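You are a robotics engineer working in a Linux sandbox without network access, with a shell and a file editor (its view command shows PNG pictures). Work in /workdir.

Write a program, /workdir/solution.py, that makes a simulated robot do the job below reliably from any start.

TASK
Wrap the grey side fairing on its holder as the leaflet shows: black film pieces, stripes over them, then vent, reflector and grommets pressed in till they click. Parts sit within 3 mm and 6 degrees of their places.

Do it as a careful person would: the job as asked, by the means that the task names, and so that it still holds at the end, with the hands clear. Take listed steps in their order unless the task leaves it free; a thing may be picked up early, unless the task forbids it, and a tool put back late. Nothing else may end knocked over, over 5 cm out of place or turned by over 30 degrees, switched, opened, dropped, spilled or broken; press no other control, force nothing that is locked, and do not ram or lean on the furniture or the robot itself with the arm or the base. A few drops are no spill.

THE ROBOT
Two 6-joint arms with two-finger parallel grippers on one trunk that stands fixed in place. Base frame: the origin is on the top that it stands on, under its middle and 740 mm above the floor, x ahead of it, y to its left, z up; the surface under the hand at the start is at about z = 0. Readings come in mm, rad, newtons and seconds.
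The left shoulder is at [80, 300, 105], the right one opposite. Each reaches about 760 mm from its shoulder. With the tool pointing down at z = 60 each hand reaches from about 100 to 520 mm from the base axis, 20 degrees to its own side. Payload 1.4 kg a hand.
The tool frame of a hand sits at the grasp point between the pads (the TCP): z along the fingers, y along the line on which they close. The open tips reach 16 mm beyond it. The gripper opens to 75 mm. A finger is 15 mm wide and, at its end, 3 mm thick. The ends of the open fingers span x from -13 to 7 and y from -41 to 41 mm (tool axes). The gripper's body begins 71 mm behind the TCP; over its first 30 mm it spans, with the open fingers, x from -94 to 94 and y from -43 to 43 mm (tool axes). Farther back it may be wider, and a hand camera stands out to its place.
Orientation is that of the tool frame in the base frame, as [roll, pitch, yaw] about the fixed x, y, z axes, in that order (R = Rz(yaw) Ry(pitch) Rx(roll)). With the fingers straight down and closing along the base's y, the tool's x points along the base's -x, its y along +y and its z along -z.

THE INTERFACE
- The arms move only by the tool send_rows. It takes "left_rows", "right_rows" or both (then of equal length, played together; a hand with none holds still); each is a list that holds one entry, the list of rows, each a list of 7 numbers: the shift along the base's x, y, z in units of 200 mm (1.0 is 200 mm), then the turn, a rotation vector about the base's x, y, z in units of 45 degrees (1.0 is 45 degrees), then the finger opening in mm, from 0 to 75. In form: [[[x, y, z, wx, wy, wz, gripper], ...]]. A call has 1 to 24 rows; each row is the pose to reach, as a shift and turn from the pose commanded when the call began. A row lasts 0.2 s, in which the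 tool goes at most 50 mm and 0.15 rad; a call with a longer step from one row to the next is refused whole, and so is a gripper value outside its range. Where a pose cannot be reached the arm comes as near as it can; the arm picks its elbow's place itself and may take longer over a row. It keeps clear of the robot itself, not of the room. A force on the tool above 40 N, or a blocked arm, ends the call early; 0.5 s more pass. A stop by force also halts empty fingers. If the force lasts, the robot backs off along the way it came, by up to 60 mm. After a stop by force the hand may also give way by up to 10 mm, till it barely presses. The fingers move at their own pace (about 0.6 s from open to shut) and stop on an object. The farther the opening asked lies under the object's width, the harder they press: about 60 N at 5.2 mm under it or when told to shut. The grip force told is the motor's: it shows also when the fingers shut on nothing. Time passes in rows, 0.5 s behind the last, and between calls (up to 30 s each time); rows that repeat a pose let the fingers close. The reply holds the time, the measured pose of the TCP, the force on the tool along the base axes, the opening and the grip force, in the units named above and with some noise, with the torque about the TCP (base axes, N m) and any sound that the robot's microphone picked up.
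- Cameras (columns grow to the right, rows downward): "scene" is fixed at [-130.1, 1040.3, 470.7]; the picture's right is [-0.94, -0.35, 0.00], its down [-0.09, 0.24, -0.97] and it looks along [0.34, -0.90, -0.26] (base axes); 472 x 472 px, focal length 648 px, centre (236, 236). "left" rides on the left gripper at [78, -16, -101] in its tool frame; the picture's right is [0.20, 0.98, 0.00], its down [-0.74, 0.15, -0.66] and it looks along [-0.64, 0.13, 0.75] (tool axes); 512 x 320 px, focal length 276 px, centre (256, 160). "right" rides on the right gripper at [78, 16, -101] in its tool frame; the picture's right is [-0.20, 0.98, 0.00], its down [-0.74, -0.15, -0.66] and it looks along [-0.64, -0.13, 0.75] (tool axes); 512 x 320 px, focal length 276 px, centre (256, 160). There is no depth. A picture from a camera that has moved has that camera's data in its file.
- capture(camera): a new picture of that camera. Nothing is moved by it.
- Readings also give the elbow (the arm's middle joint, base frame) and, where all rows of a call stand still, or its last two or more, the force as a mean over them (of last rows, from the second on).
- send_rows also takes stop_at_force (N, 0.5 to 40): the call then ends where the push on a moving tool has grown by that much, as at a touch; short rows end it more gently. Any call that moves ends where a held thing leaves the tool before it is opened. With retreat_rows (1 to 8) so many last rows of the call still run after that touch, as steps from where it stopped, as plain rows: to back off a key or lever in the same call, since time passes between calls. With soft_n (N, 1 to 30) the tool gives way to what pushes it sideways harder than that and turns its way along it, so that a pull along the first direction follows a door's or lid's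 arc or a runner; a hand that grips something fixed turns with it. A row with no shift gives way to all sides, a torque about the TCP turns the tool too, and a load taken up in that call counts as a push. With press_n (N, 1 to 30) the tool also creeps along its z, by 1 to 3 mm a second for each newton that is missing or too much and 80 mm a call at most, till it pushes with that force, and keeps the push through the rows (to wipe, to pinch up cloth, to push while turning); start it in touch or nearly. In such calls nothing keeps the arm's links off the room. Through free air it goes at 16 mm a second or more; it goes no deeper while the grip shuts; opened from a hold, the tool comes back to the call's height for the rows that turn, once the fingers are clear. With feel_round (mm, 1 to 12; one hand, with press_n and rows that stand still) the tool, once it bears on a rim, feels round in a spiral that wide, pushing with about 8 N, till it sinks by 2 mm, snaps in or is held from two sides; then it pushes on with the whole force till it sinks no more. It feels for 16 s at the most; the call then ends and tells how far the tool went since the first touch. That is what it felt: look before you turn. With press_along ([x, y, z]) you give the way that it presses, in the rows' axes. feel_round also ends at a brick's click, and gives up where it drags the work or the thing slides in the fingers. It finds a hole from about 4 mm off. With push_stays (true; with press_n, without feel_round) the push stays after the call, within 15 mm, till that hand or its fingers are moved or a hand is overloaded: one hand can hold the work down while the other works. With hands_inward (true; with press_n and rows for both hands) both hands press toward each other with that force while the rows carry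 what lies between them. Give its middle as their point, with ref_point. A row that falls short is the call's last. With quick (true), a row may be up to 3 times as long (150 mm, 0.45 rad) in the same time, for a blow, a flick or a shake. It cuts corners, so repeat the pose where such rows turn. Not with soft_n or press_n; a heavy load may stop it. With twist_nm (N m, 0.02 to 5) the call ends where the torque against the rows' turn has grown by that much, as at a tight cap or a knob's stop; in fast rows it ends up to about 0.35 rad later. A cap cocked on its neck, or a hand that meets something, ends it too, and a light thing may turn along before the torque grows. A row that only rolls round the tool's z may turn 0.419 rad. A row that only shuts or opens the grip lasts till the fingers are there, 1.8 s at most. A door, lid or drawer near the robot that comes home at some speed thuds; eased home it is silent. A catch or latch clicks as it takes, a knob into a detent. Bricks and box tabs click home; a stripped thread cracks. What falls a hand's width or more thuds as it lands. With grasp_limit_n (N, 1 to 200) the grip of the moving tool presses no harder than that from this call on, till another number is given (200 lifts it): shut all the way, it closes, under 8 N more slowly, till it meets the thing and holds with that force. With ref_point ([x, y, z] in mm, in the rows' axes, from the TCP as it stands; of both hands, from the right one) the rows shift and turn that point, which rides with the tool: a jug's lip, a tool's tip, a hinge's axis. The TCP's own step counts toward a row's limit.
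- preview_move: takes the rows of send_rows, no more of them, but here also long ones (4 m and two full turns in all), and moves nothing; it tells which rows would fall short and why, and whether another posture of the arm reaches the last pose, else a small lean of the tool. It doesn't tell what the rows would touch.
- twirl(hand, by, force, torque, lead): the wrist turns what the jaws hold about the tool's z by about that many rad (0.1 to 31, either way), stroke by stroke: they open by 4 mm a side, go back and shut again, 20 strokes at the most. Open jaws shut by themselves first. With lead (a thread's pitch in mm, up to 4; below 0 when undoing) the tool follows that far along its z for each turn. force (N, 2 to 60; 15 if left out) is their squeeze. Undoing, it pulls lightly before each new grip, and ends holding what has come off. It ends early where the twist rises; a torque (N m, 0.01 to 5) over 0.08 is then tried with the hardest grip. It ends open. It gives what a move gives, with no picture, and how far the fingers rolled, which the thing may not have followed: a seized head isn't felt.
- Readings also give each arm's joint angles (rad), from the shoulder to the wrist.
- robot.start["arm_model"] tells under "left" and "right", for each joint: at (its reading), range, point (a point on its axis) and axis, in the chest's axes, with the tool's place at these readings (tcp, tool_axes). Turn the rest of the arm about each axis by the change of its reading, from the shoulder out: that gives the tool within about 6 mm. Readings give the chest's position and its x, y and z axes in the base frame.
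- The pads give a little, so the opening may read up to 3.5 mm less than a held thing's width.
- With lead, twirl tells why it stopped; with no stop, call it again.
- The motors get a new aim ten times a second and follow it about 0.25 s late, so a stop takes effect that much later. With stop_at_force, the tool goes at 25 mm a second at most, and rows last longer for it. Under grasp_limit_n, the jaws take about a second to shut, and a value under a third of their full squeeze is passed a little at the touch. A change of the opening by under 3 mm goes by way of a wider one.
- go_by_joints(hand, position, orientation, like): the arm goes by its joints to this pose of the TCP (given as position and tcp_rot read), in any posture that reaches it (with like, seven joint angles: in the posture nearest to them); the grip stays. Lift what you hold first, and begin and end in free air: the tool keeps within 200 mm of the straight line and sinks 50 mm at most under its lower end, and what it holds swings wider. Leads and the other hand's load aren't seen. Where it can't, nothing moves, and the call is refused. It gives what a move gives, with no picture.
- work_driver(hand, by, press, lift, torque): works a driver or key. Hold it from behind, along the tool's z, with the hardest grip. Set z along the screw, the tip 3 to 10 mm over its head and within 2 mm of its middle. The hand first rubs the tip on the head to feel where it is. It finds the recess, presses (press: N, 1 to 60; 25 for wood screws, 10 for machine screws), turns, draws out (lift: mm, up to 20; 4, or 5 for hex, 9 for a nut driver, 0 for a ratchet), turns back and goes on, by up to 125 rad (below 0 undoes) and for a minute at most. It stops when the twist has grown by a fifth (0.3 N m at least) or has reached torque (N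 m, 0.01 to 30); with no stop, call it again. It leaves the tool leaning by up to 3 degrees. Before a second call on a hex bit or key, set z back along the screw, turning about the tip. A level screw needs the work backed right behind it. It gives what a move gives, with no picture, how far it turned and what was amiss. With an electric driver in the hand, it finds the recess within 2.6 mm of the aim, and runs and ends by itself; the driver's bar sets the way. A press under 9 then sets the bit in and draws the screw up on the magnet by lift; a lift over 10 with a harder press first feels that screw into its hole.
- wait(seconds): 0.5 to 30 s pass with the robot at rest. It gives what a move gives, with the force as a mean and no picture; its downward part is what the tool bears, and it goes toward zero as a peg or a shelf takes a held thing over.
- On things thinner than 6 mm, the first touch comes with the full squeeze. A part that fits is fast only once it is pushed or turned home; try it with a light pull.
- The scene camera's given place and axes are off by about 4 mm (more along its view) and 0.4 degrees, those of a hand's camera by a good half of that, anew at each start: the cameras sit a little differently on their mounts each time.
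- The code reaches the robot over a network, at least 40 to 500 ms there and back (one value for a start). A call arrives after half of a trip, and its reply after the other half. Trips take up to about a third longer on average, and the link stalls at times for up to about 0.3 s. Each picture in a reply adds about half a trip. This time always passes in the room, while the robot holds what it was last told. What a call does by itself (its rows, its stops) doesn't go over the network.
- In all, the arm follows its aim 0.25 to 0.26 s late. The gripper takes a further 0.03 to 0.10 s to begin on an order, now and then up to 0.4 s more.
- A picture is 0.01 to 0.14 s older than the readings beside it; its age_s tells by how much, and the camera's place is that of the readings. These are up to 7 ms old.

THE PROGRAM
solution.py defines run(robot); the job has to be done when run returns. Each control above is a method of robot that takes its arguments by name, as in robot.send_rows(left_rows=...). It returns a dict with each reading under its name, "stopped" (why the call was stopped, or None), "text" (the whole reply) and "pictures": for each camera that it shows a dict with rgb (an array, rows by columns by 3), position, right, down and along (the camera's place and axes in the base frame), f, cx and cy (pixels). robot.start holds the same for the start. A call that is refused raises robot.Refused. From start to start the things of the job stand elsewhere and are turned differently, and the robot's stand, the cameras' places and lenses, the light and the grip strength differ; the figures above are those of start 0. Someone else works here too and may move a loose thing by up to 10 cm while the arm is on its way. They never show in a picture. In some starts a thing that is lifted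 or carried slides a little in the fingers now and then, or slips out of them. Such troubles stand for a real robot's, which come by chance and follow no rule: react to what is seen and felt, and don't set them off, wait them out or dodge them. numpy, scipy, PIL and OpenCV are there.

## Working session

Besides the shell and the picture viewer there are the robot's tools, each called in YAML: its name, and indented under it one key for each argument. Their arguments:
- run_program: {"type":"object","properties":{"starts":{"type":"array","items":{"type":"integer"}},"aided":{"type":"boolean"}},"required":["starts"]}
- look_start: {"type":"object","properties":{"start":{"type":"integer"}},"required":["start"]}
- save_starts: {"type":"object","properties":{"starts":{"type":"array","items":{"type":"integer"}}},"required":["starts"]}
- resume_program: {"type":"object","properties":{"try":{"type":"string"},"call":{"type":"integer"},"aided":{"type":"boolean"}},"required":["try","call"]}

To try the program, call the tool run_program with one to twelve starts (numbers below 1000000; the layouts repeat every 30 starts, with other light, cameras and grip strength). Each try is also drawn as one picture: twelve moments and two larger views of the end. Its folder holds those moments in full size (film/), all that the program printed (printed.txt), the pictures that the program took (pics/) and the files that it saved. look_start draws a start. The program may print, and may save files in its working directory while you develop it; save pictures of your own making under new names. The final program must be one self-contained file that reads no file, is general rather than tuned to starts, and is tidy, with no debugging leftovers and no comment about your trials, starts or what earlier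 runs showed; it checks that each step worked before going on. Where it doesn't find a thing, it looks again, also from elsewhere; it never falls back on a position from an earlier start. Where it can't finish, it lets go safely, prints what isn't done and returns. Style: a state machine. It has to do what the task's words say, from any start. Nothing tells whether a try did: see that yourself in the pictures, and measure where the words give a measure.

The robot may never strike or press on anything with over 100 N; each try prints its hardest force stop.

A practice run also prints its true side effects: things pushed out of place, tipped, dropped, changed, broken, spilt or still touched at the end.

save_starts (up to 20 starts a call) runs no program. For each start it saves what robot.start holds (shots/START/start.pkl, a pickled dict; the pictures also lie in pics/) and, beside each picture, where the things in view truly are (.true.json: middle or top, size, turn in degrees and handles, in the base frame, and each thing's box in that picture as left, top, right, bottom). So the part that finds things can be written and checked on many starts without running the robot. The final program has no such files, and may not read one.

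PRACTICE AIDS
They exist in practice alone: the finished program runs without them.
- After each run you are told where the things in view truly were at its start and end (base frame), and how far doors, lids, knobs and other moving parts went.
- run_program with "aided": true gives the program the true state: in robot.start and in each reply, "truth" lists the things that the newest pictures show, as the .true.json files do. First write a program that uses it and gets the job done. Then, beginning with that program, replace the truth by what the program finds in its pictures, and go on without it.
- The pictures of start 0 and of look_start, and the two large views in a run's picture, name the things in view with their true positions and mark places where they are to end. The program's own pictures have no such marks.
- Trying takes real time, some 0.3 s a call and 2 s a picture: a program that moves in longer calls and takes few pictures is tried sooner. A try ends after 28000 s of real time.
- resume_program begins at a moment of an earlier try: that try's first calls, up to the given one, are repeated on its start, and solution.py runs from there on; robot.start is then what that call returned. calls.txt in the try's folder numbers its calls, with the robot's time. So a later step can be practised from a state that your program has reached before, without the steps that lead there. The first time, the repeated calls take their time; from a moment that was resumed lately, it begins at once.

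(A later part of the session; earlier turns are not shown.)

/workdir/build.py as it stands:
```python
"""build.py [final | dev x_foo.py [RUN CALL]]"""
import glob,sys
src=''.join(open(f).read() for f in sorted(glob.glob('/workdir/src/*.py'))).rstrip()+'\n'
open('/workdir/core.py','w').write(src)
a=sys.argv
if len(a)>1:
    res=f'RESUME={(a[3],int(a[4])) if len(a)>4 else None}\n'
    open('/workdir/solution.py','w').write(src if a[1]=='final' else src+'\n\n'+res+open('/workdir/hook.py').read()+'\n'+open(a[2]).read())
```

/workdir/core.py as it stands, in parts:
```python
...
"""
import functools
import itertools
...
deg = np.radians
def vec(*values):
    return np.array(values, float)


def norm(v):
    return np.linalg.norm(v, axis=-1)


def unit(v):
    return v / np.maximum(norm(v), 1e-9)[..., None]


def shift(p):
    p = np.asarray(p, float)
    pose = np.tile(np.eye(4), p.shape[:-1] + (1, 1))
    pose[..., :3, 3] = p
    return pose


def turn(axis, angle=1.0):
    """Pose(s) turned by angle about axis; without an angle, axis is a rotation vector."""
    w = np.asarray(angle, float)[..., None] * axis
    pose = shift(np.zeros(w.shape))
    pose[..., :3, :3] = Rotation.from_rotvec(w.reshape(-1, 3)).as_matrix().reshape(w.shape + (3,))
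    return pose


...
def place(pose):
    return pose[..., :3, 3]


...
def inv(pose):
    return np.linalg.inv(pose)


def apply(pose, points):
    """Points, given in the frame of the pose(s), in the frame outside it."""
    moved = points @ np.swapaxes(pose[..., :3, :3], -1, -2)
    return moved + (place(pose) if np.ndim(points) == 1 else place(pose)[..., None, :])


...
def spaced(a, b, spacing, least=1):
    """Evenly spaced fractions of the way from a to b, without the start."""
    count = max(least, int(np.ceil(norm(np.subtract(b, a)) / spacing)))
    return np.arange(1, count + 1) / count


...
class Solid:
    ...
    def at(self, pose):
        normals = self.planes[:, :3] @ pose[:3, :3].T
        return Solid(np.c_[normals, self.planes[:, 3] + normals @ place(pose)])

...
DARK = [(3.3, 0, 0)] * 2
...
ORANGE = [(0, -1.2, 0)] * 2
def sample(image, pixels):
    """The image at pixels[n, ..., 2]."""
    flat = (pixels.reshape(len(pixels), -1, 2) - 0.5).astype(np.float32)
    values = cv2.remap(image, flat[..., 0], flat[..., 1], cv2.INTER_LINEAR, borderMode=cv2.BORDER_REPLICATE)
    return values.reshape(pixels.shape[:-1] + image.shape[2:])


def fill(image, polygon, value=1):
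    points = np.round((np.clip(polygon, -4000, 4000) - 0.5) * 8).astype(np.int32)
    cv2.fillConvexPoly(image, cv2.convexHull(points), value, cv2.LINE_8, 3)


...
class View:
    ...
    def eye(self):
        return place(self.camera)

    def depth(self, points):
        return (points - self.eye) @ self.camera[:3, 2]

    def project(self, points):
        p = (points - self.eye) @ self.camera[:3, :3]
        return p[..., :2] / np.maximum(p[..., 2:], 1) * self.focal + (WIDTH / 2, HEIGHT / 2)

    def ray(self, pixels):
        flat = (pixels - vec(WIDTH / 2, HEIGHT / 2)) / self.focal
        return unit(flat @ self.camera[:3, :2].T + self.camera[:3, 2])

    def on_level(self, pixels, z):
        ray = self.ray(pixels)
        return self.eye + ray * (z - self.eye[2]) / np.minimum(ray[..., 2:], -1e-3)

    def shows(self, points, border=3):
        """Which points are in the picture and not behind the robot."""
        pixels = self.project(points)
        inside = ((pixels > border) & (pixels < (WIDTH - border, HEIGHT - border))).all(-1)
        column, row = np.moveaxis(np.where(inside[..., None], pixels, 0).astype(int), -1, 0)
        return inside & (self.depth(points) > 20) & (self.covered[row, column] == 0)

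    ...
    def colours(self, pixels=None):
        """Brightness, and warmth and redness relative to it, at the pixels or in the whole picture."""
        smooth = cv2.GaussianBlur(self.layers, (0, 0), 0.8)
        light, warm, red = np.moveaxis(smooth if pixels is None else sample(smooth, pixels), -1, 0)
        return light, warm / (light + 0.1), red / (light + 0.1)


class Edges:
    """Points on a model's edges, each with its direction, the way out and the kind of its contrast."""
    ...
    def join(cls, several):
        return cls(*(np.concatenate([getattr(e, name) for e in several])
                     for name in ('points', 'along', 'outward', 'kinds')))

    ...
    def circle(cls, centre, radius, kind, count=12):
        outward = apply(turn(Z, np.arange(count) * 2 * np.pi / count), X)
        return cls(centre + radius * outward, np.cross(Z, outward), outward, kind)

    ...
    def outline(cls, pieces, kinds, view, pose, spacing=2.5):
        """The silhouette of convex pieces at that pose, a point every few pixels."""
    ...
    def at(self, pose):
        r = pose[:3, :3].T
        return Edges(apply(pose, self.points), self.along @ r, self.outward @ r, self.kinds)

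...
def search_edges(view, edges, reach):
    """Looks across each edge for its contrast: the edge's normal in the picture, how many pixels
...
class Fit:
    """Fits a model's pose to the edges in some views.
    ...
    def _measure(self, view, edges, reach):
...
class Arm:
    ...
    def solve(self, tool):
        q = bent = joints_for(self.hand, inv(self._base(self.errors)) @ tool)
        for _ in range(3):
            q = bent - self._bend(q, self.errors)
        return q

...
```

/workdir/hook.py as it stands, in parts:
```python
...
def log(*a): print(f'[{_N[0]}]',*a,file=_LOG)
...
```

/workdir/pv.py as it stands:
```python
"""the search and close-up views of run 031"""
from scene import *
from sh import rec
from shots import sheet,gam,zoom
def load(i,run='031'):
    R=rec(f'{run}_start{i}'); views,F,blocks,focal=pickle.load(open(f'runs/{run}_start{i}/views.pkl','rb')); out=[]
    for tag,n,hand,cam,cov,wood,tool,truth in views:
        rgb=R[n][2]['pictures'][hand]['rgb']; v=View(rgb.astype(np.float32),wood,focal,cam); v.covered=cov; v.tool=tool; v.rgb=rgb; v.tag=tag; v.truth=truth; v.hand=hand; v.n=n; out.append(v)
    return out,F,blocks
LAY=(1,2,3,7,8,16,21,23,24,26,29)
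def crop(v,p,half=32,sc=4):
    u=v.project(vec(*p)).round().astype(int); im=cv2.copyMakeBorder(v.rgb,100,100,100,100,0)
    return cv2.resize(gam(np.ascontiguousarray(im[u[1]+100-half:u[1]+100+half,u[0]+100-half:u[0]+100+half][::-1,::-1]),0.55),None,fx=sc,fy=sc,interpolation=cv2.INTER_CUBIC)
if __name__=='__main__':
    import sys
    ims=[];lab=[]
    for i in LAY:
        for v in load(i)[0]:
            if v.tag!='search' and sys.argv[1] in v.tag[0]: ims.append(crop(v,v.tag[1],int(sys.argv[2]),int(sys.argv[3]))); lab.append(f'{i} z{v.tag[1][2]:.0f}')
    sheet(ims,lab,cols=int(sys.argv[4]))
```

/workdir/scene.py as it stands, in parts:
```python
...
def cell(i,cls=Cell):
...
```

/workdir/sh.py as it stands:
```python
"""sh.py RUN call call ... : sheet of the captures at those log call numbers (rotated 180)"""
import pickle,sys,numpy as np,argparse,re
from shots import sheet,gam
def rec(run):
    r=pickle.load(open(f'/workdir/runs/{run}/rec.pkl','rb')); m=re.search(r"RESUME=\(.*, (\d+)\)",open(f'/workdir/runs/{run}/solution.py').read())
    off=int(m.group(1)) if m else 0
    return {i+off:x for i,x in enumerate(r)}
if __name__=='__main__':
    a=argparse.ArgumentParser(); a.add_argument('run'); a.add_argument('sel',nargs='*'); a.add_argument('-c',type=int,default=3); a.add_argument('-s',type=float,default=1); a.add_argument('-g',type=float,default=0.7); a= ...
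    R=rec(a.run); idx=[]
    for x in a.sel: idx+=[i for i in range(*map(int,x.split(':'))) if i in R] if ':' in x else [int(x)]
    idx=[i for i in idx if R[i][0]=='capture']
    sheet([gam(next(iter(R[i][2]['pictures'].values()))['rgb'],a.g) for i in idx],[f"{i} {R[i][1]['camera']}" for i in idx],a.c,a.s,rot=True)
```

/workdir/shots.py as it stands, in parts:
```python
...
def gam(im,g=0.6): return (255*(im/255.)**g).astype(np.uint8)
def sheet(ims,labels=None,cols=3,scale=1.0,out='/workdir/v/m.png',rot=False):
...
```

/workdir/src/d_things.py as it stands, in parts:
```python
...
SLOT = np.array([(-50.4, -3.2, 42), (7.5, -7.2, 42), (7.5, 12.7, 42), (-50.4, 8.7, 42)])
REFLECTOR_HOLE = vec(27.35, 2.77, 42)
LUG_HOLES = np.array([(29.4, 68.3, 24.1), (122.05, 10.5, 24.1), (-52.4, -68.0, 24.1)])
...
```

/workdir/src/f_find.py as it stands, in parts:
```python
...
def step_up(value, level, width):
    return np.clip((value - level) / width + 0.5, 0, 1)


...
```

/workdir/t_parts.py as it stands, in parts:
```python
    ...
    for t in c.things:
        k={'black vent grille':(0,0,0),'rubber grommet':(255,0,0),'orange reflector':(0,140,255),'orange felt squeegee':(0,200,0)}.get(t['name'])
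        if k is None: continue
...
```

View /workdir/v/m.png

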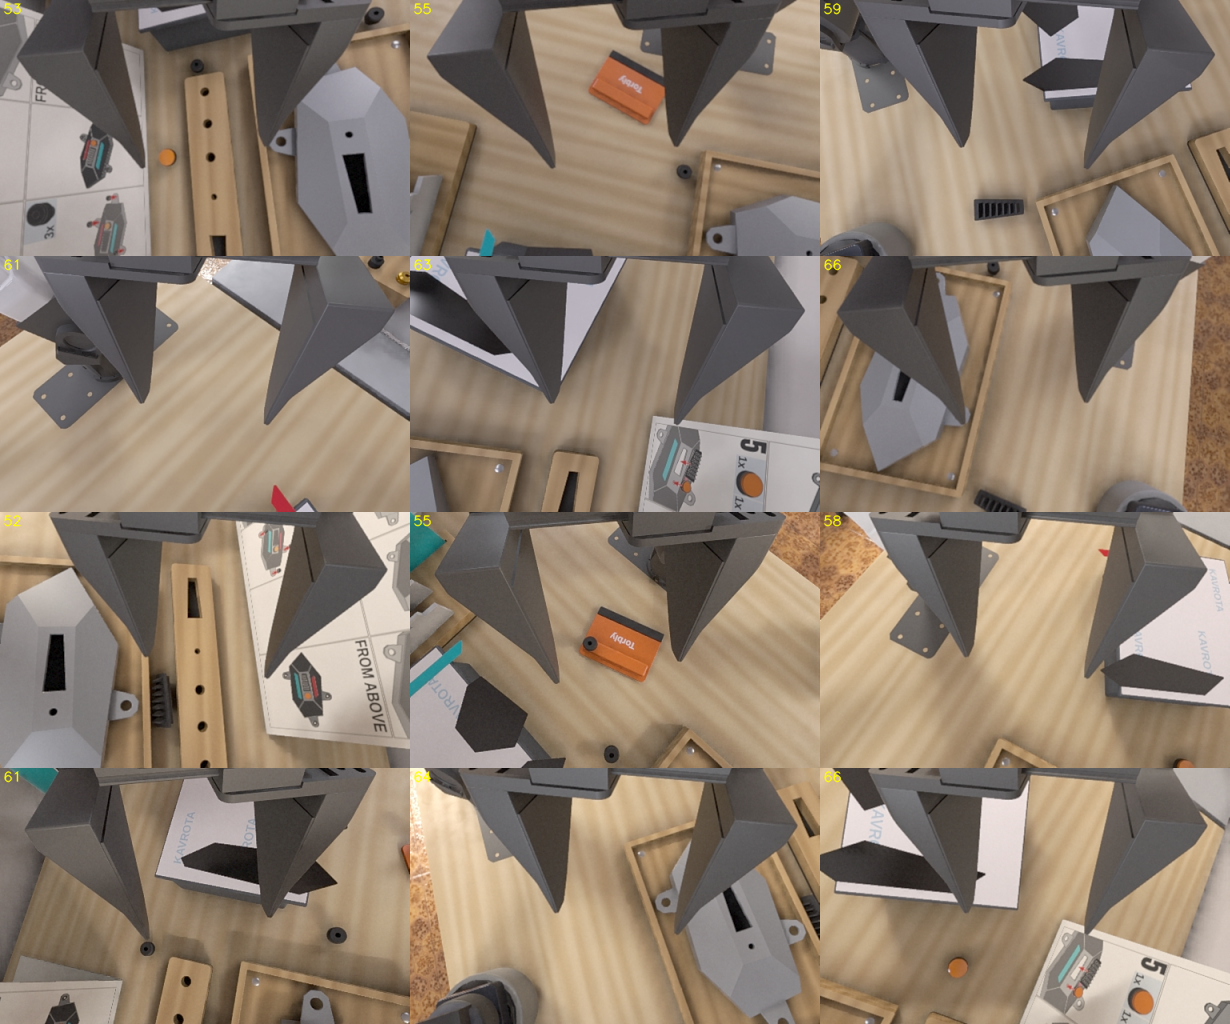

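```bash
cd /workdir; cat > pm.py <<'E'
from pv import *
from scipy.optimize import least_squares
def lathe(*rings):
    ring=apply(turn(Z,np.arange(20)*np.pi/10),X)
    return np.vstack([r*ring+z*Z for r,z in rings])
def wedge(x0,w0,x1,w1,z0,z1): return np.array([(x,s*w,z) for x,w in ((x0,w0),(x1,w1)) for s in (1,-1) for z in (z0,z1)])
def grom(p): return [lathe((p[0],0),(p[0],p[1]),(p[2],p[3])),lathe((p[4],0),(p[4],-p[5]),(p[6],p[3]-17.3))],[DARK]*2
def refl(p): return [lathe((p[2],p[1]),(p[2],p[3]),(p[4],p[5])),lathe((p[0],0),(p[0],p[1])),lathe((3,0),(3,p[5]-20))],[ORANGE,DARK,DARK]
def vent(p):
    L,w0,w1,t,x0,x1,b,lean,h,l0,l1,top=p
    lou=[np.array([(x+dx,s*w,z) for dx,z in ((-b,t),(b,t),(lean-top,h),(lean+top,h)) for s in (1,-1)]) for x,w in zip(np.linspace(x0,x1,7),np.linspace(l0,l1,7))]
    return [wedge(-L,w0,L,w1,0,t),wedge(-28,5.3,28,9.3,h-19.3,0)]+lou,[DARK]*9
M={'rubber grommet':(grom,[9.5,8,8,10,5.2,6,4.5],9),'orange reflector':(refl,[12,7,11.3,9,9,11],9),'black vent grille':(vent,[32.5,10,14,2.5,-24,24,1.5,2,11.5,6,10,0.6],8)}
def edges_fn(pieces,kinds):
    def f(view,pose):
        e=Edges.outline(pieces,kinds,view,pose)
        if kinds[0] is ORANGE: e=Edges.join([e[e.kinds[:,0,0]!=0],Edges.outline(pieces[:1],kinds,view,pose)])
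        return e
    return f
def draw(v,pose,f,half,sc):
    e=f(v,pose); c=v.project(place(pose)).round().astype(int); im=cv2.copyMakeBorder(v.rgb,100,100,100,100,0)
    z=cv2.resize(gam(im[c[1]+100-half:c[1]+100+half,c[0]+100-half:c[0]+100+half],0.55),None,fx=sc,fy=sc,interpolation=cv2.INTER_CUBIC)
    for u in (v.project(apply(pose,e.points))-c+half)*sc: cv2.circle(z,tuple(u.astype(int)),1,(0,255,0),-1)
    return np.ascontiguousarray(z[::-1,::-1])
if __name__=='__main__':
  import sys
  for name,(model,p,z0) in M.items():
    if sys.argv[1] not in name: continue
    p=np.array(p,float); cases=[]
    for i in LAY:
        V,F,_=load(i); off=place(F)-place(cell(i).fairing); T={(t['name'],tuple(t['centre'])):t for v in V for t in v.truth or []}
        for tag in {v.tag for v in V if v.tag!='search' and v.tag[0]==name}:
            t=T[tag]; vs=[v for v in V if v.tag==tag]
            if t['tilt']>3 or len(vs)<2: continue
            f=edges_fn(*model(p)); best=None
            for h in ((0,180) if 'vent' in name else (0,)):
                g=shift(vec(*tag[1])+off-1.5*Z)@turn(Z,deg(t['yaw']+h))
                fit=Fit(vs,f,g,(6,6,6,.03,.03,.1),(12,9,6,4,3,2,2))
                if best is None or fit.share>best.share: best=fit;hh=h
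            if best.share>0.6: cases.append([vs,best.pose,i,tag,off])
    for it in range(5):
        # joint step: shape + poses, by finite differences on the outline's offsets
        N=np.zeros((len(p),len(p))); g=np.zeros(len(p)); sh=[]
        for cs in cases:
            vs,pose=cs[:2]; f=edges_fn(*model(p)); fit=Fit(vs,f,pose,(3,3,3,.03,.03,.05),(3,2,2)); cs[1]=pose=fit.pose; sh.append(fit.share)
            A=[];B=[];m=[]
            for v in vs:
                e=f(v,pose); e=e[v.shows(apply(pose,e.points))]; sl,mi,fo=fit._measure(v,e,2); n,_,_=search_edges(v,e.at(pose),2); u=v.project(apply(pose,e.points)); cols=[]
                for k in range(len(p)):
                    pp=p.copy(); pp[k]+=0.3; pc,kd=model(pp); e2=Edges.outline(pc,kd,v,pose,0.3)
                    if kd[0] is ORANGE: e2=Edges.join([e2[e2.kinds[:,0,0]!=0],Edges.outline(pc[:1],kd,v,pose,0.3)])
                    u2=v.project(apply(pose,e2.points)); j=norm(u[:,None]-u2).argmin(1); cols.append(np.clip(((u2[j]-u)*n).sum(1)/0.3,-3,3))
                w=fo/np.sqrt(1+(mi/0.6)**2); A.append(sl*w[:,None]); B.append(np.array(cols).T*w[:,None]); m.append(mi*w)
            A,B,m=map(np.concatenate,(A,B,m)); P=np.eye(len(A))-A@np.linalg.solve(A.T@A+np.diag(1/np.square([3,3,3,.02,.02,.05])),A.T)
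            N+=B.T@P@B; g+=B.T@P@m
        p+=np.linalg.solve(N+8*np.eye(len(p)),g); print(name,len(cases),'share',np.mean(sh).round(2),np.min(sh).round(2),p)
    print(np.array([np.r_[c[2],place(c[1])-vec(*c[3][1])-c[4]] for c in cases]).round(1).tolist())
    hs=(70,2) if 'vent' in name else (30,4)
    sheet([draw(v,c[1],edges_fn(*model(p)),*hs) for c in cases[:6] for v in c[0]],None,4 if 'vent' in name else 6,out=f'v/{sys.argv[1]}.png')
E
python3 pm.py grom | tail -3; python3 pm.py refl | tail -3; python3 pm.py vent | tail -3
```

```text
rubber grommet 12 share 0.84 0.63 [9.3  8.42 8.16 9.41 5.55 6.29 4.29]
rubber grommet 12 share 0.84 0.62 [9.3  8.36 8.03 9.24 5.6  6.32 4.24]
[[1.0, 2.6, 0.4, -3.3], [1.0, 2.1, -0.1, -2.7], [2.0, 1.9, 2.6, -5.9], [2.0, 3.2, 4.3, -7.6], [3.0, 1.2, -0.4, -3.4], [7.0, -0.4, -0.2, -3.5], [7.0, -0.4, 3.5, -8.3], [16.0, -1.9, -0.3, -3.8], [24.0, 3.7, 0.4, -1.5], [26.0, 0.7, -0.6, -1.9], [29.0, 3.3, 3.3, -4.5], [29.0, 1.7, 2.7, -2.1]]
orange reflector 3 share 0.74 0.68 [11.9   6.44 11.15  9.02  9.01 11.01]
orange reflector 3 share 0.75 0.69 [11.9   6.33 11.13  9.01  9.01 11.01]
[[1.0, 1.8, 0.6, -1.3], [2.0, -3.7, -1.3, -3.7], [26.0, 0.5, 1.5, -2.7]]
black vent grille 7 share 0.73 0.61 [ 32.39   9.64  13.97   2.16 -24.14  23.92   2.84   1.72  11.9    5.59   9.32   0.38]
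black vent grille 7 share 0.74 0.59 [ 32.37   9.57  13.93   2.1  -24.2   23.81   3.04   1.77  11.89   5.62   9.2    0.35]
[[3.0, 3.4, 0.1, -2.7], [7.0, -1.8, -1.5, 0.3], [8.0, -4.3, -2.2, -3.5], [16.0, -2.3, -1.7, -5.6], [21.0, 2.3, 1.9, -3.7], [24.0, 2.5, -0.8, -3.6], [29.0, -3.8, -2.1, -4.6]]
```

View /workdir/v/vent.png

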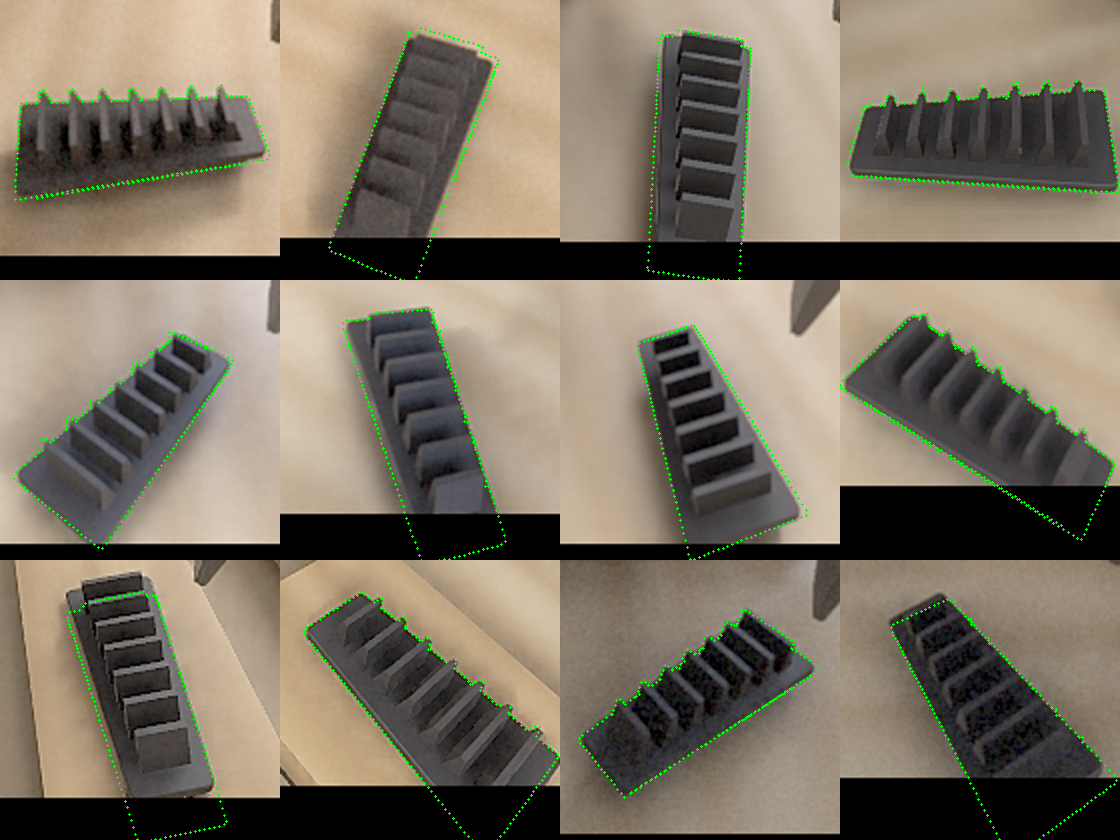

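```bash
cd /workdir
python3 - <<'E'
s=open('src/d_things.py').read().rstrip('\n')
s+='''


def lathe(*rings):
    """The corners of a round convex body with these (radius, z) rings."""
    circle = apply(turn(Z, np.arange(20) * np.pi / 10), X)
    return np.vstack([radius * circle + z * Z for radius, z in rings])


def slab(*corner_pairs):
    """The corners of a convex body: each (x, y, z) and its mirror image in y."""
    return np.vstack([corner_pairs, np.multiply(corner_pairs, (1, -1, 1))])


class Part:
    """A kind of press-in part. Its frame lies under its head, with the peg along -z.

    The first of its convex pieces is the one that the pads hold, at the height grip_at.
    """

    def __init__(self, name, pieces, places, grip_at, lens=False):
        self.name, self.pieces, self.places, self.grip_at, self.lens = name, pieces, places, grip_at, lens
        points = np.vstack(pieces)
        self.low, self.high = points.min(0), points.max(0)
        self.middle, self.radius = (self.low + self.high) / 2, norm(self.high - self.low) / 2
        self.points, self.depth = points, -self.low[2]
        self.round = self.high[0] < 1.2 * self.high[1]
        if self.round:
            tilts = [(heading, tilt, 0) for tilt in range(0, 181, 18)
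                     for heading in 360 * spaced([0], [360 * np.sin(deg(tilt))], 18)]
        else:
            tilts = itertools.product(range(0, 360, 10), [0], range(0, 360, 30))
        self.attitudes = shift(np.zeros((1, 3))) @ np.array([turn(Z, a) @ turn(Y, b) @ turn(X, c)
                                                            for a, b, c in deg(list(tilts))])

    def edges(self, view, pose):
        edges = Edges.outline(self.pieces, [DARK] * len(self.pieces), view, pose)
        if not self.lens or apply(inv(pose), view.eye)[2] < 0:
            return edges
        return Edges.join([edges[edges.points[:, 2] < 6.3], Edges.outline(self.pieces[-1:], [ORANGE], view, pose)])


LOUVRES = [slab((x - 3, w, 2.1), (x + 3, w, 2.1), (x + 1.4, w, 11.9), (x + 2.1, w, 11.9))
           for x, w in np.linspace((-24.2, 5.6), (23.8, 9.2), 7)]
VENT = Part('vent', np.roll(LOUVRES, 4, 0).tolist() + [
    slab((-32.4, 9.6, 0), (-32.4, 9.6, 2.1), (32.4, 13.9, 0), (32.4, 13.9, 2.1)),
    slab((-28, 5.3, 0), (-28, 5.3, -7), (28, 9.3, 0), (28, 9.3, -7))], {'vent': SLOT.mean(0)}, 7)
REFLECTOR = Part('reflector', [lathe((11.9, 0), (11.9, 6.3)), lathe((3, 0), (3, -9)),
                               lathe((11.1, 6.4), (11.1, 9), (9, 11))], {'reflector': REFLECTOR_HOLE}, 3.5, lens=True)
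GROMMET = Part('grommet', [lathe((9.3, 0), (9.3, 8.4), (8, 9.6)), lathe((5.5, 0), (5.5, -6.2), (4.3, -7.4))],
               {f'grommet {k + 1}': hole for k, hole in enumerate(LUG_HOLES)}, 4.5)
PARTS = [VENT, REFLECTOR, GROMMET]


'''
s=s.replace("np.roll(LOUVRES, 4, 0).tolist() + [","[*np.roll(LOUVRES, 4, 0),").replace("shift(np.zeros((1, 3))) @ np.array([turn(Z, a) @ turn(Y, b) @ turn(X, c)\n                                                            for a, b, c in deg(list(tilts))])","np.array([turn(Z, a) @ turn(Y, b) @ turn(X, c) for a, b, c in deg(list(tilts))])")
open('src/d_things.py','w').write(s)

s=open('src/f_find.py').read().rstrip('\n')
s+='''


def part_colours(view):
    """For each pixel, how much it looks like black plastic, and how much like the reflector's lens."""
    light, warm, red = view.colours()
    return (step_up(-light, -0.5, 0.14) * step_up(-warm, -0.33, 0.14),
            step_up(warm, 0.88, 0.2) * step_up(-red / np.maximum(warm, 0.1), -0.615, 0.04))


def spot_parts(view):
    """Blobs that may be loose parts: for each its place, its kind and how unlike that kind it is."""
    spots = []
    black, orange = part_colours(view)
    for mask, kinds in ((black, ((VENT, 70, 30), (GROMMET, 22, 19))), (orange, ((REFLECTOR, 23, 20),))):
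        mask = cv2.morphologyEx(((mask > 0.5) & (view.covered == 0)).astype(np.uint8), cv2.MORPH_OPEN, np.ones((3, 3)))
        for outline in cv2.findContours(mask, cv2.RETR_EXTERNAL, cv2.CHAIN_APPROX_NONE)[0]:
            centre, size, _ = cv2.minAreaRect(outline)
            point = view.on_level(vec(*centre) + 0.5, 11)
            size = (np.sort(size)[::-1] + 1) * view.depth(point) / view.focal
            doubt, kind = min(((abs(np.log(size / usual)).sum(), kind) for kind, *usual in kinds), key=lambda k: k[0])
            if doubt < 1 and view.depth(point) < 520:
                spots.append((point, kind, doubt))
    return spots


def match_part(view, part, near, reach):
    """For each attitude of the part: how well its silhouette matches within reach of a point, and where."""
    black, orange = part_colours(view)
    evidence = (2 * (np.maximum(black, orange) if part.lens else black) - 1) * (view.covered == 0)
    scale = 1.2 * view.focal / view.depth(near)
    half, wander = int(part.radius / 1.2) + 5, int(reach / 1.2)
    cells = np.arange(-half - wander, half + wander + 1)
    centre = view.project(near)
    patch = sample(np.pad(evidence, 1).astype(np.float32), centre + 1 + scale * np.dstack(np.meshgrid(cells, cells)))
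    scores, rays = [], []
    for attitude in part.attitudes:
        pose, inside = shift(near) @ attitude @ shift(-part.middle), np.zeros((2 * half + 1,) * 2, np.float32)
        for piece in part.pieces:
            fill(inside, (view.project(apply(pose, piece)) - centre) / scale + half + 0.5)
        kernel = 2 * inside - cv2.dilate(inside, np.ones((3, 3)), iterations=3)
        _, score, _, spot = cv2.minMaxLoc(cv2.matchTemplate(patch, kernel / abs(kernel).sum(), cv2.TM_CCORR))
        scores.append(score)
        rays.append(view.ray(centre + scale * (vec(*spot) - wander)))
    return np.array(scores), np.array(rays)


def recognise(views, part, near):
    """The pose of such a part near a point, from views in different directions, and how well it matches."""
    for reach in (24, 8):
        scores, rays = map(np.array, zip(*(match_part(view, part, near, reach) for view in views)))
        best = np.argmax(scores.mean(0) + 0.03 * (part.attitudes[:, 2, 2] > 0.99))
        across = np.eye(3) - rays[:, best, :, None] * rays[:, best, None]
        pull = sum(a @ view.eye for a, view in zip(across, views)) + 0.01 * near
        near = np.linalg.solve(across.sum(0) + 0.01 * np.eye(3), pull)
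    return shift(near) @ part.attitudes[best] @ shift(-part.middle), scores[:, best].mean()


def fit_part(view, part, guess, spread, reaches=(12, 9, 6, 4, 3, 2)):
    """The part's pose in the view, or None."""
    fit = Fit([view], part.edges, guess, spread, reaches)
    return fit if fit.found >= 14 and fit.share > 0.55 else None


'''
open('src/f_find.py','w').write(s)
E
python3 build.py; cat > t_rec.py <<'E'
from pv import *
from pm import draw
import time
K={'black vent grille':VENT,'rubber grommet':GROMMET,'orange reflector':REFLECTOR}
ims=[];lab=[]
for i in LAY:
    V,F,_=load(i); off=place(F)-place(cell(i).fairing); T={(t['name'],tuple(t['centre'])):t for v in V for t in v.truth or []}; out=[]
    for tag in sorted({v.tag for v in V if v.tag!='search'}):
        t=T[tag]; vs=[v for v in V if v.tag==tag]; near=vec(*tag[1])+off+(4,-4,0)
        if len(vs)<2: continue
        res={p:recognise(vs,p,near) for p in PARTS}; part=K[tag[0]]; pose,score=res[part]
        fits=[fit_part(v,part,pose,(4,4,4,.05,.05,.1)) for v in vs]
        tilt=np.degrees(np.arccos(pose[2,2]))
        out.append(f"{part.name[0]} {score:.2f}/{max(r[1] for p,r in res.items() if p is not part):.2f} t{t['tilt']}>{tilt:.0f} z{apply(pose,part.middle)[2]-tag[1][2]:+.0f} "+' '.join('%.2f'%f.share if f else '-' for f in fits))
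        if tilt>5 or t['tilt']>5 or not all(fits):
            for v,f in zip(vs,fits): ims.append(draw(v,f.pose if f else pose,part.edges,*((30,2.5) if part.round else (75,1)))); lab.append(f'{i} {tilt:.0f}')
    print(i,' | '.join(out))
sheet(ims,lab,8)
E
time python3 t_rec.py
```

```text
1 v 0.76/0.58 t0>0 z+5 0.76 0.94 | r 0.79/0.25 t0>126 z+3 0.60 - | g 0.73/0.60 t90>108 z-1 0.91 0.89 | g 0.84/0.66 t0>144 z+3 - 0.96 | g 0.82/0.66 t0>126 z+1 - 0.78
2 v 0.79/0.60 t0>0 z-1 0.87 0.66 | r 0.85/0.22 t0>126 z+2 0.56 0.70 | g 0.85/0.66 t93>90 z-7 0.89 0.78 | g 0.87/0.72 t0>0 z-5 0.98 0.84 | g 0.82/0.66 t0>144 z-3 0.73 0.89
3 v 0.68/0.63 t0>0 z-1 0.90 1.00 | r 0.78/0.26 t0>72 z+1 - - | g 0.79/0.65 t0>144 z+3 0.83 0.59 | g 0.75/0.69 t5>0 z-3 0.95 0.89 | g 0.75/0.61 t0>108 z+3 - -
7 v 0.73/0.63 t0>0 z+2 0.98 0.96 | r 0.77/0.21 t0>36 z-7 - - | g 0.81/0.66 t0>126 z+6 0.83 - | g 0.83/0.66 t0>126 z+1 0.81 - | g 0.87/0.69 t0>0 z-8 0.93 0.93
8 v 0.74/0.62 t0>0 z-1 0.83 0.88 | r 0.77/0.25 t0>108 z+1 - - | g 0.76/0.59 t0>108 z+1 - - | g 0.80/0.65 t0>126 z-1 - 0.72
16 v 0.71/0.56 t0>0 z-4 0.89 0.91 | r 0.80/0.27 t0>18 z-1 0.71 0.96 | g 0.84/0.64 t0>144 z+2 0.56 0.98 | g 0.84/0.65 t92>90 z+3 0.74 0.82 | g 0.86/0.70 t0>0 z+3 1.00 1.00
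21 v 0.68/0.52 t0>90 z+1 - 0.60 | r 0.70/0.26 t0>0 z-3 0.75 0.83 | g 0.74/0.60 t0>108 z+3 - - | g 0.78/0.62 t0>126 z+1 0.88 -
23 v 0.69/0.63 t0>nan z+1 0.97 0.99 | r 0.81/0.26 t0>126 z+10 - 0.63
24 v 0.73/0.61 t0>nan z-0 0.90 0.97 | r 0.70/0.26 t44>90 z-4 - - | g 0.82/0.67 t0>144 z+5 0.61 0.73 | g 0.82/0.68 t0>0 z-7 0.68 0.61 | g 0.86/0.69 t0>144 z-5 0.69 1.00
26 v 0.71/0.57 t59>0 z+7 0.58 0.62 | r 0.70/0.15 t0>72 z+0 - - | g 0.84/0.68 t0>144 z+3 0.92 - | g 0.81/0.65 t0>108 z+3 - 0.69
29 v 0.71/0.58 t0>0 z-2 0.79 0.97 | r 0.07/0.15 t0>54 z+36 - - | g 0.83/0.66 t0>108 z-1 0.69 - | g 0.77/0.60 t0>144 z+3 0.73 0.78/workdir/t_rec.py:13: RuntimeWarning: invalid value encountered in arccos
  tilt=np.degrees(np.arccos(pose[2,2]))

real	1m29.634s
user	1m29.370s
sys	0m0.292s
```

View /workdir/v/m.png

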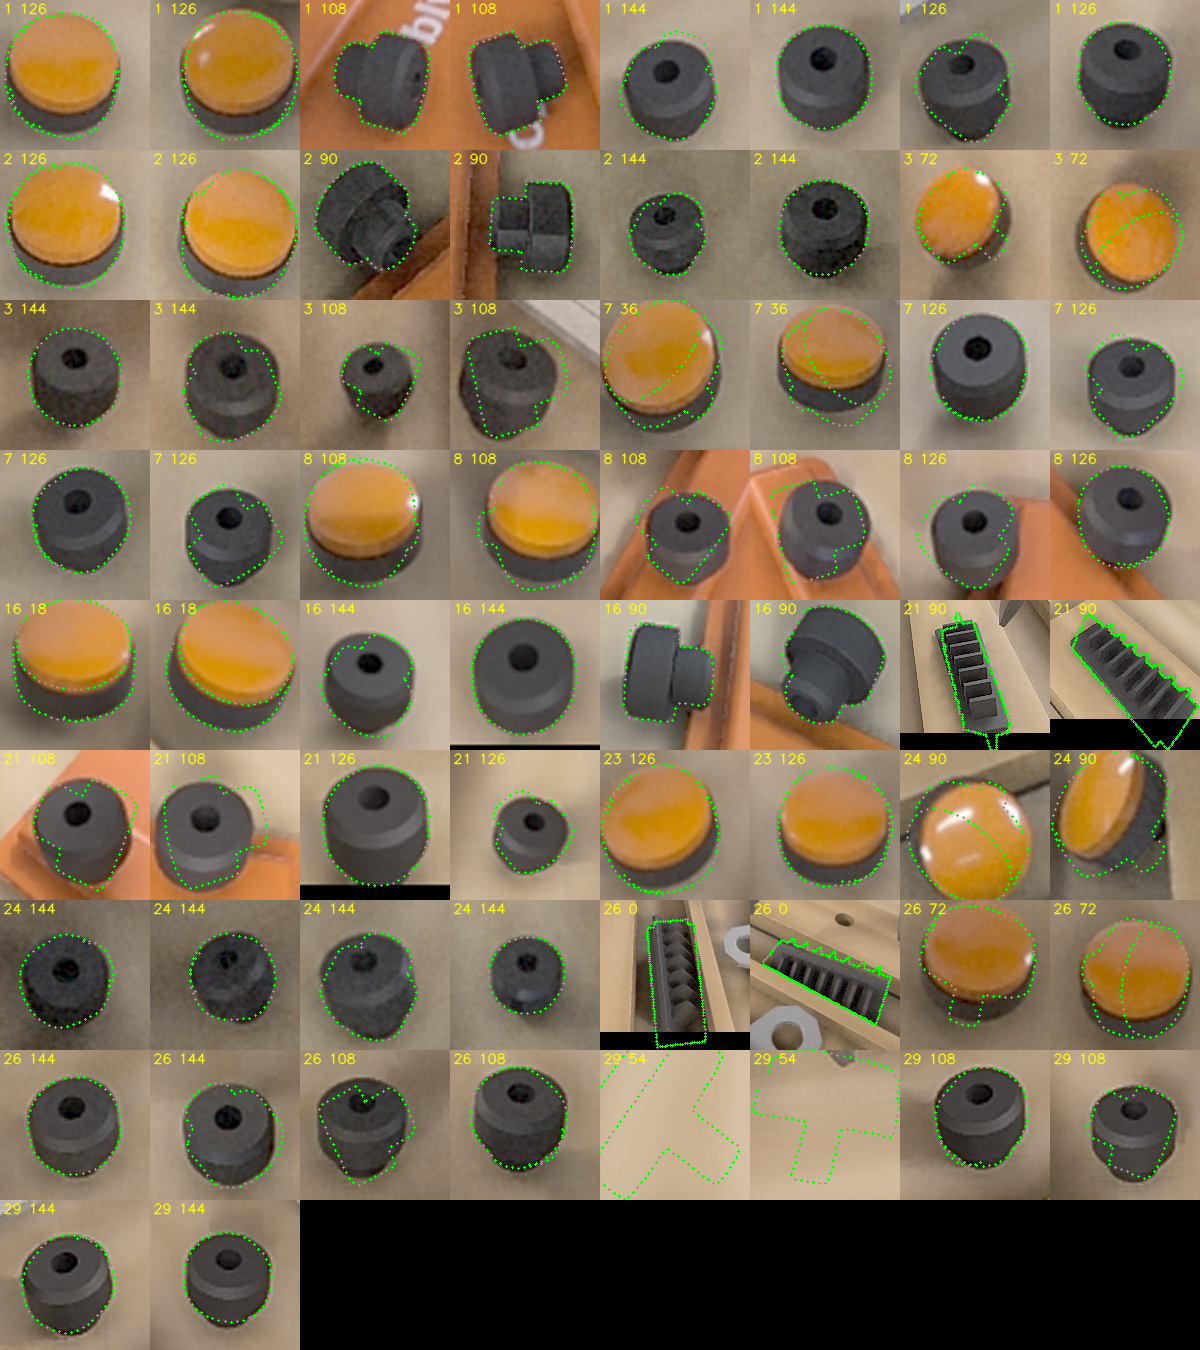

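```bash
cd /workdir; python3 - <<'E'
s=open('src/f_find.py').read()
a=s.index('def match_part('); b=s.index('def fit_part(')
s=s[:a]+'''def match_part(view, part, near, attitudes, reach):
    """For each attitude of the part: how well it matches within reach of a point, and on which ray."""
    scale = 1.2 * view.focal / view.depth(near)
    half, wander = int(part.radius / 1.2) + 4, int(reach / 1.2)
    cells = np.arange(-half - wander, half + wander + 1)
    centre = view.project(near)
    black, orange = part_colours(view)
    evidence = (2 * np.dstack([black, orange, np.maximum(black, orange * part.lens)]) - 1) * (view.covered == 0)[..., None]
    evidence[[0, -1]] = evidence[:, [0, -1]] = 0
    patch = sample(evidence.astype(np.float32), centre + scale * np.dstack(np.meshgrid(cells, cells)))
    scores, rays = [], []
    for attitude in attitudes:
        pose, drawing = shift(near) @ attitude @ shift(-part.middle), np.zeros((6 * half + 3,) * 2 + (3,), np.float32)
        paints = [(piece, (1, 0, 0)) for piece in part.pieces]
        if part.lens:
            paints = (paints[:-1] + [(part.pieces[-1], (0, 1, 0))])[::1 if apply(inv(pose), view.eye)[2] > 0 else -1]
        for piece, paint in paints:
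            fill(drawing, 3 * ((view.project(apply(pose, piece)) - centre) / scale + half + 0.5), paint)
        kernel = cv2.resize(drawing, None, fx=1 / 3, fy=1 / 3, interpolation=cv2.INTER_AREA)
        inside = kernel.sum(-1)
        kernel[..., 2] = inside - cv2.dilate(inside, np.ones((3, 3)), iterations=3)
        _, score, _, spot = cv2.minMaxLoc(cv2.matchTemplate(patch, kernel / abs(kernel).sum(), cv2.TM_CCORR))
        scores.append(score)
        rays.append(view.ray(centre + scale * (vec(*spot) - wander)))
    return np.array(scores), np.array(rays)


def fit_jointly(views, part, pose, tilt):
    """Fits the part in views whose cameras may each be a little off."""
    views = [copy.copy(view) for view in views]
    for _ in range(2):
        for view in views:
            alone = Fit([view], part.edges, pose, (4, 4, 4, 1e-4, 1e-4, 1e-4), (8, 5, 3))
            view.camera = shift(place(pose) - place(alone.pose)) @ view.camera
        fit = Fit(views, part.edges, pose, (2, 2, 2, tilt, tilt, 0.1), (4, 3, 2))
        pose = fit.pose
    return fit


def recognise(views, part, near):
    """The pose of such a part near a point, from views in different directions, or None."""
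    def match(attitudes, reach):
        scores, rays = map(np.array, zip(*(match_part(view, part, near, attitudes, reach) for view in views)))
        across = np.eye(3) - rays[..., None] * rays[..., None, :]
        pull = sum(a @ view.eye for a, view in zip(across, views)) + 0.01 * near
        return scores.mean(0), np.linalg.solve(across.sum(0) + 0.01 * np.eye(3), pull[..., None])[..., 0]

    scores, middles = match(part.attitudes[::3], 24)
    near = middles[scores.argmax()]
    scores, middles = match(part.attitudes, 8)
    upright = part.attitudes[:, 2, 2] > 0.99
    best = (0.55, None)
    for k in [*np.argsort(-scores * upright)[:1 + 2 * (not part.round)], *np.argsort(-scores * ~upright)[:5]]:
        if scores[k] > 0.45:
            pose = shift(middles[k]) @ part.attitudes[k] @ shift(-part.middle)
            fit = fit_jointly(views, part, pose, 0.02 if upright[k] else 0.15)
            best = max(best, (fit.share + 0.06 * upright[k], fit.pose), key=lambda b: b[0])
    return best[1]


'''+s[b:]
open('src/f_find.py','w').write(s)
s=open('src/a_head.py').read().replace('import functools','import copy\nimport functools'); open('src/a_head.py','w').write(s)
s=open('src/d_things.py').read()
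s=s.replace('''        if not self.lens or apply(inv(pose), view.eye)[2] < 0:
            return edges
        return Edges.join([edges[edges.points[:, 2] < 6.3], Edges.outline(self.pieces[-1:], [ORANGE], view, pose)])
''','''        sight = unit(apply(inv(pose), view.eye))[2]
        if self.lens and sight > 0:
            return Edges.join([edges[edges.points[:, 2] < 6.3], Edges.outline(self.pieces[-1:], [ORANGE], view, pose)])
        if self.bore and abs(sight) > 0.5:
            return Edges.join([edges, Edges.circle((self.high if sight > 0 else self.low) * Z, self.bore, DARK, 10)])
        return edges
''').replace("grip_at, lens=False):","grip_at, lens=False, bore=0):").replace("        self.name, self.pieces, self.places, self.grip_at, self.lens = name, pieces, places, grip_at, lens\n","        self.name, self.pieces, self.places, self.grip_at = name, pieces, places, grip_at\n        self.lens, self.bore = lens, bore\n").replace("enumerate(LUG_HOLES)}, 4.5)","enumerate(LUG_HOLES)}, 4.5, bore=2.5)")
open('src/d_things.py','w').write(s)
E
python3 build.py; cat > t_rec.py <<'E'
from pv import *
from pm import draw
import core,sys
K={'black vent grille':VENT,'rubber grommet':GROMMET,'orange reflector':REFLECTOR}
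ims=[];lab=[]; L=[]; f0=core.fit_jointly
def fj(v,p,pose,t): r=f0(v,p,pose,t); L.append((round(np.degrees(np.arccos(min(1,r.pose[2,2])))),r.share)); return r
core.fit_jointly=fj
for i in list(map(int,sys.argv[1:])) or LAY:
    V,F,_=load(i); off=place(F)-place(cell(i).fairing); T={(t['name'],tuple(t['centre'])):t for v in V for t in v.truth or []}; out=[]
    for tag in sorted({v.tag for v in V if v.tag!='search'}):
        t=T[tag]; vs=[v for v in V if v.tag==tag]; near=vec(*tag[1])+off+(4,-4,0)
        if len(vs)<2: continue
        part=K[tag[0]]; L.clear(); pose=recognise(vs,part,near)
        if pose is None: out.append(part.name[0]+' NONE '+str(np.round(L,2).tolist())); continue
        up=max([s for a,s in L if a<10],default=0); ot=max([l for l in L if l[0]>20],key=lambda l:l[1],default=(0,0))
        fits=[fit_part(v,part,pose,(4,4,4,.05,.05,.1)) for v in vs]
        tilt=np.degrees(np.arccos(min(1,pose[2,2])))
        out.append(f"{part.name[0]} t{t['tilt']}>{tilt:.0f} up{up:.2f} {ot[0]}:{ot[1]:.2f}")
        if tilt>5 or t['tilt']>5 or not all(fits) or up<0.8:
            for v,f in zip(vs,fits): ims.append(draw(v,f.pose if f else pose,part.edges,*((30,2.5) if part.round else (75,1)))); lab.append(f'{i} {tilt:.0f}')
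    print(i,' | '.join(out))
sheet(ims,lab,8)
E
time python3 t_rec.py
```

```text
1 v t0>2 up0.84 25:0.67 | r t0>1 up0.98 0:0.00 | g t90>93 up0.42 93:0.92 | g t0>1 up1.00 152:0.68 | g t0>0 up0.95 145:0.69
2 v t0>0 up0.74 176:0.68 | r t0>1 up0.98 0:0.00 | g t93>90 up0.47 90:0.82 | g t0>1 up0.89 161:0.73 | g t0>0 up0.95 160:0.81
3 v t0>0 up0.93 179:0.74 | r t0>1 up0.98 0:0.00 | g t0>1 up0.99 164:0.67 | g t5>2 up0.91 174:0.79 | g t0>0 up0.93 141:0.69
7 v t0>2 up0.97 178:0.68 | r t0>1 up0.90 0:0.00 | g t0>1 up0.97 162:0.78 | g t0>1 up0.99 162:0.77 | g t0>1 up0.93 160:0.76
8 v t0>1 up0.87 177:0.88 | r t0>1 up0.98 0:0.00 | g t0>1 up1.00 142:0.68 | g t0>1 up0.77 145:0.55
16 v t0>4 up0.91 178:0.85 | r t0>1 up0.91 0:0.00 | g t0>1 up0.98 179:0.78 | g t92>89 up0.44 89:0.88 | g t0>0 up1.00 162:0.80
21 v t0>1 up0.93 124:0.66 | r t0>1 up0.80 0:0.00 | g t0>1 up0.99 159:0.68 | g t0>1 up0.98 133:0.71
23 v t0>2 up0.98 70:0.50 | r t0>1 up0.94 0:0.00
24 v t0>4 up0.91 179:0.82 | r t44>44 up0.34 44:0.89 | g t0>1 up0.95 169:0.83 | g t0>1 up0.73 40:0.55 | g t0>1 up0.91 161:0.79
26 v t59>5 up0.61 172:0.52 | r t0>1 up0.83 0:0.00 | g t0>1 up0.99 172:0.79 | g t0>0 up0.95 155:0.69
29 v t0>179 up0.79 179:0.87 | r NONE [] | g t0>1 up0.94 153:0.71 | g t0>0 up0.94 145:0.70
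real	0m54.700s
user	0m54.684s
sys	0m0.160s
```

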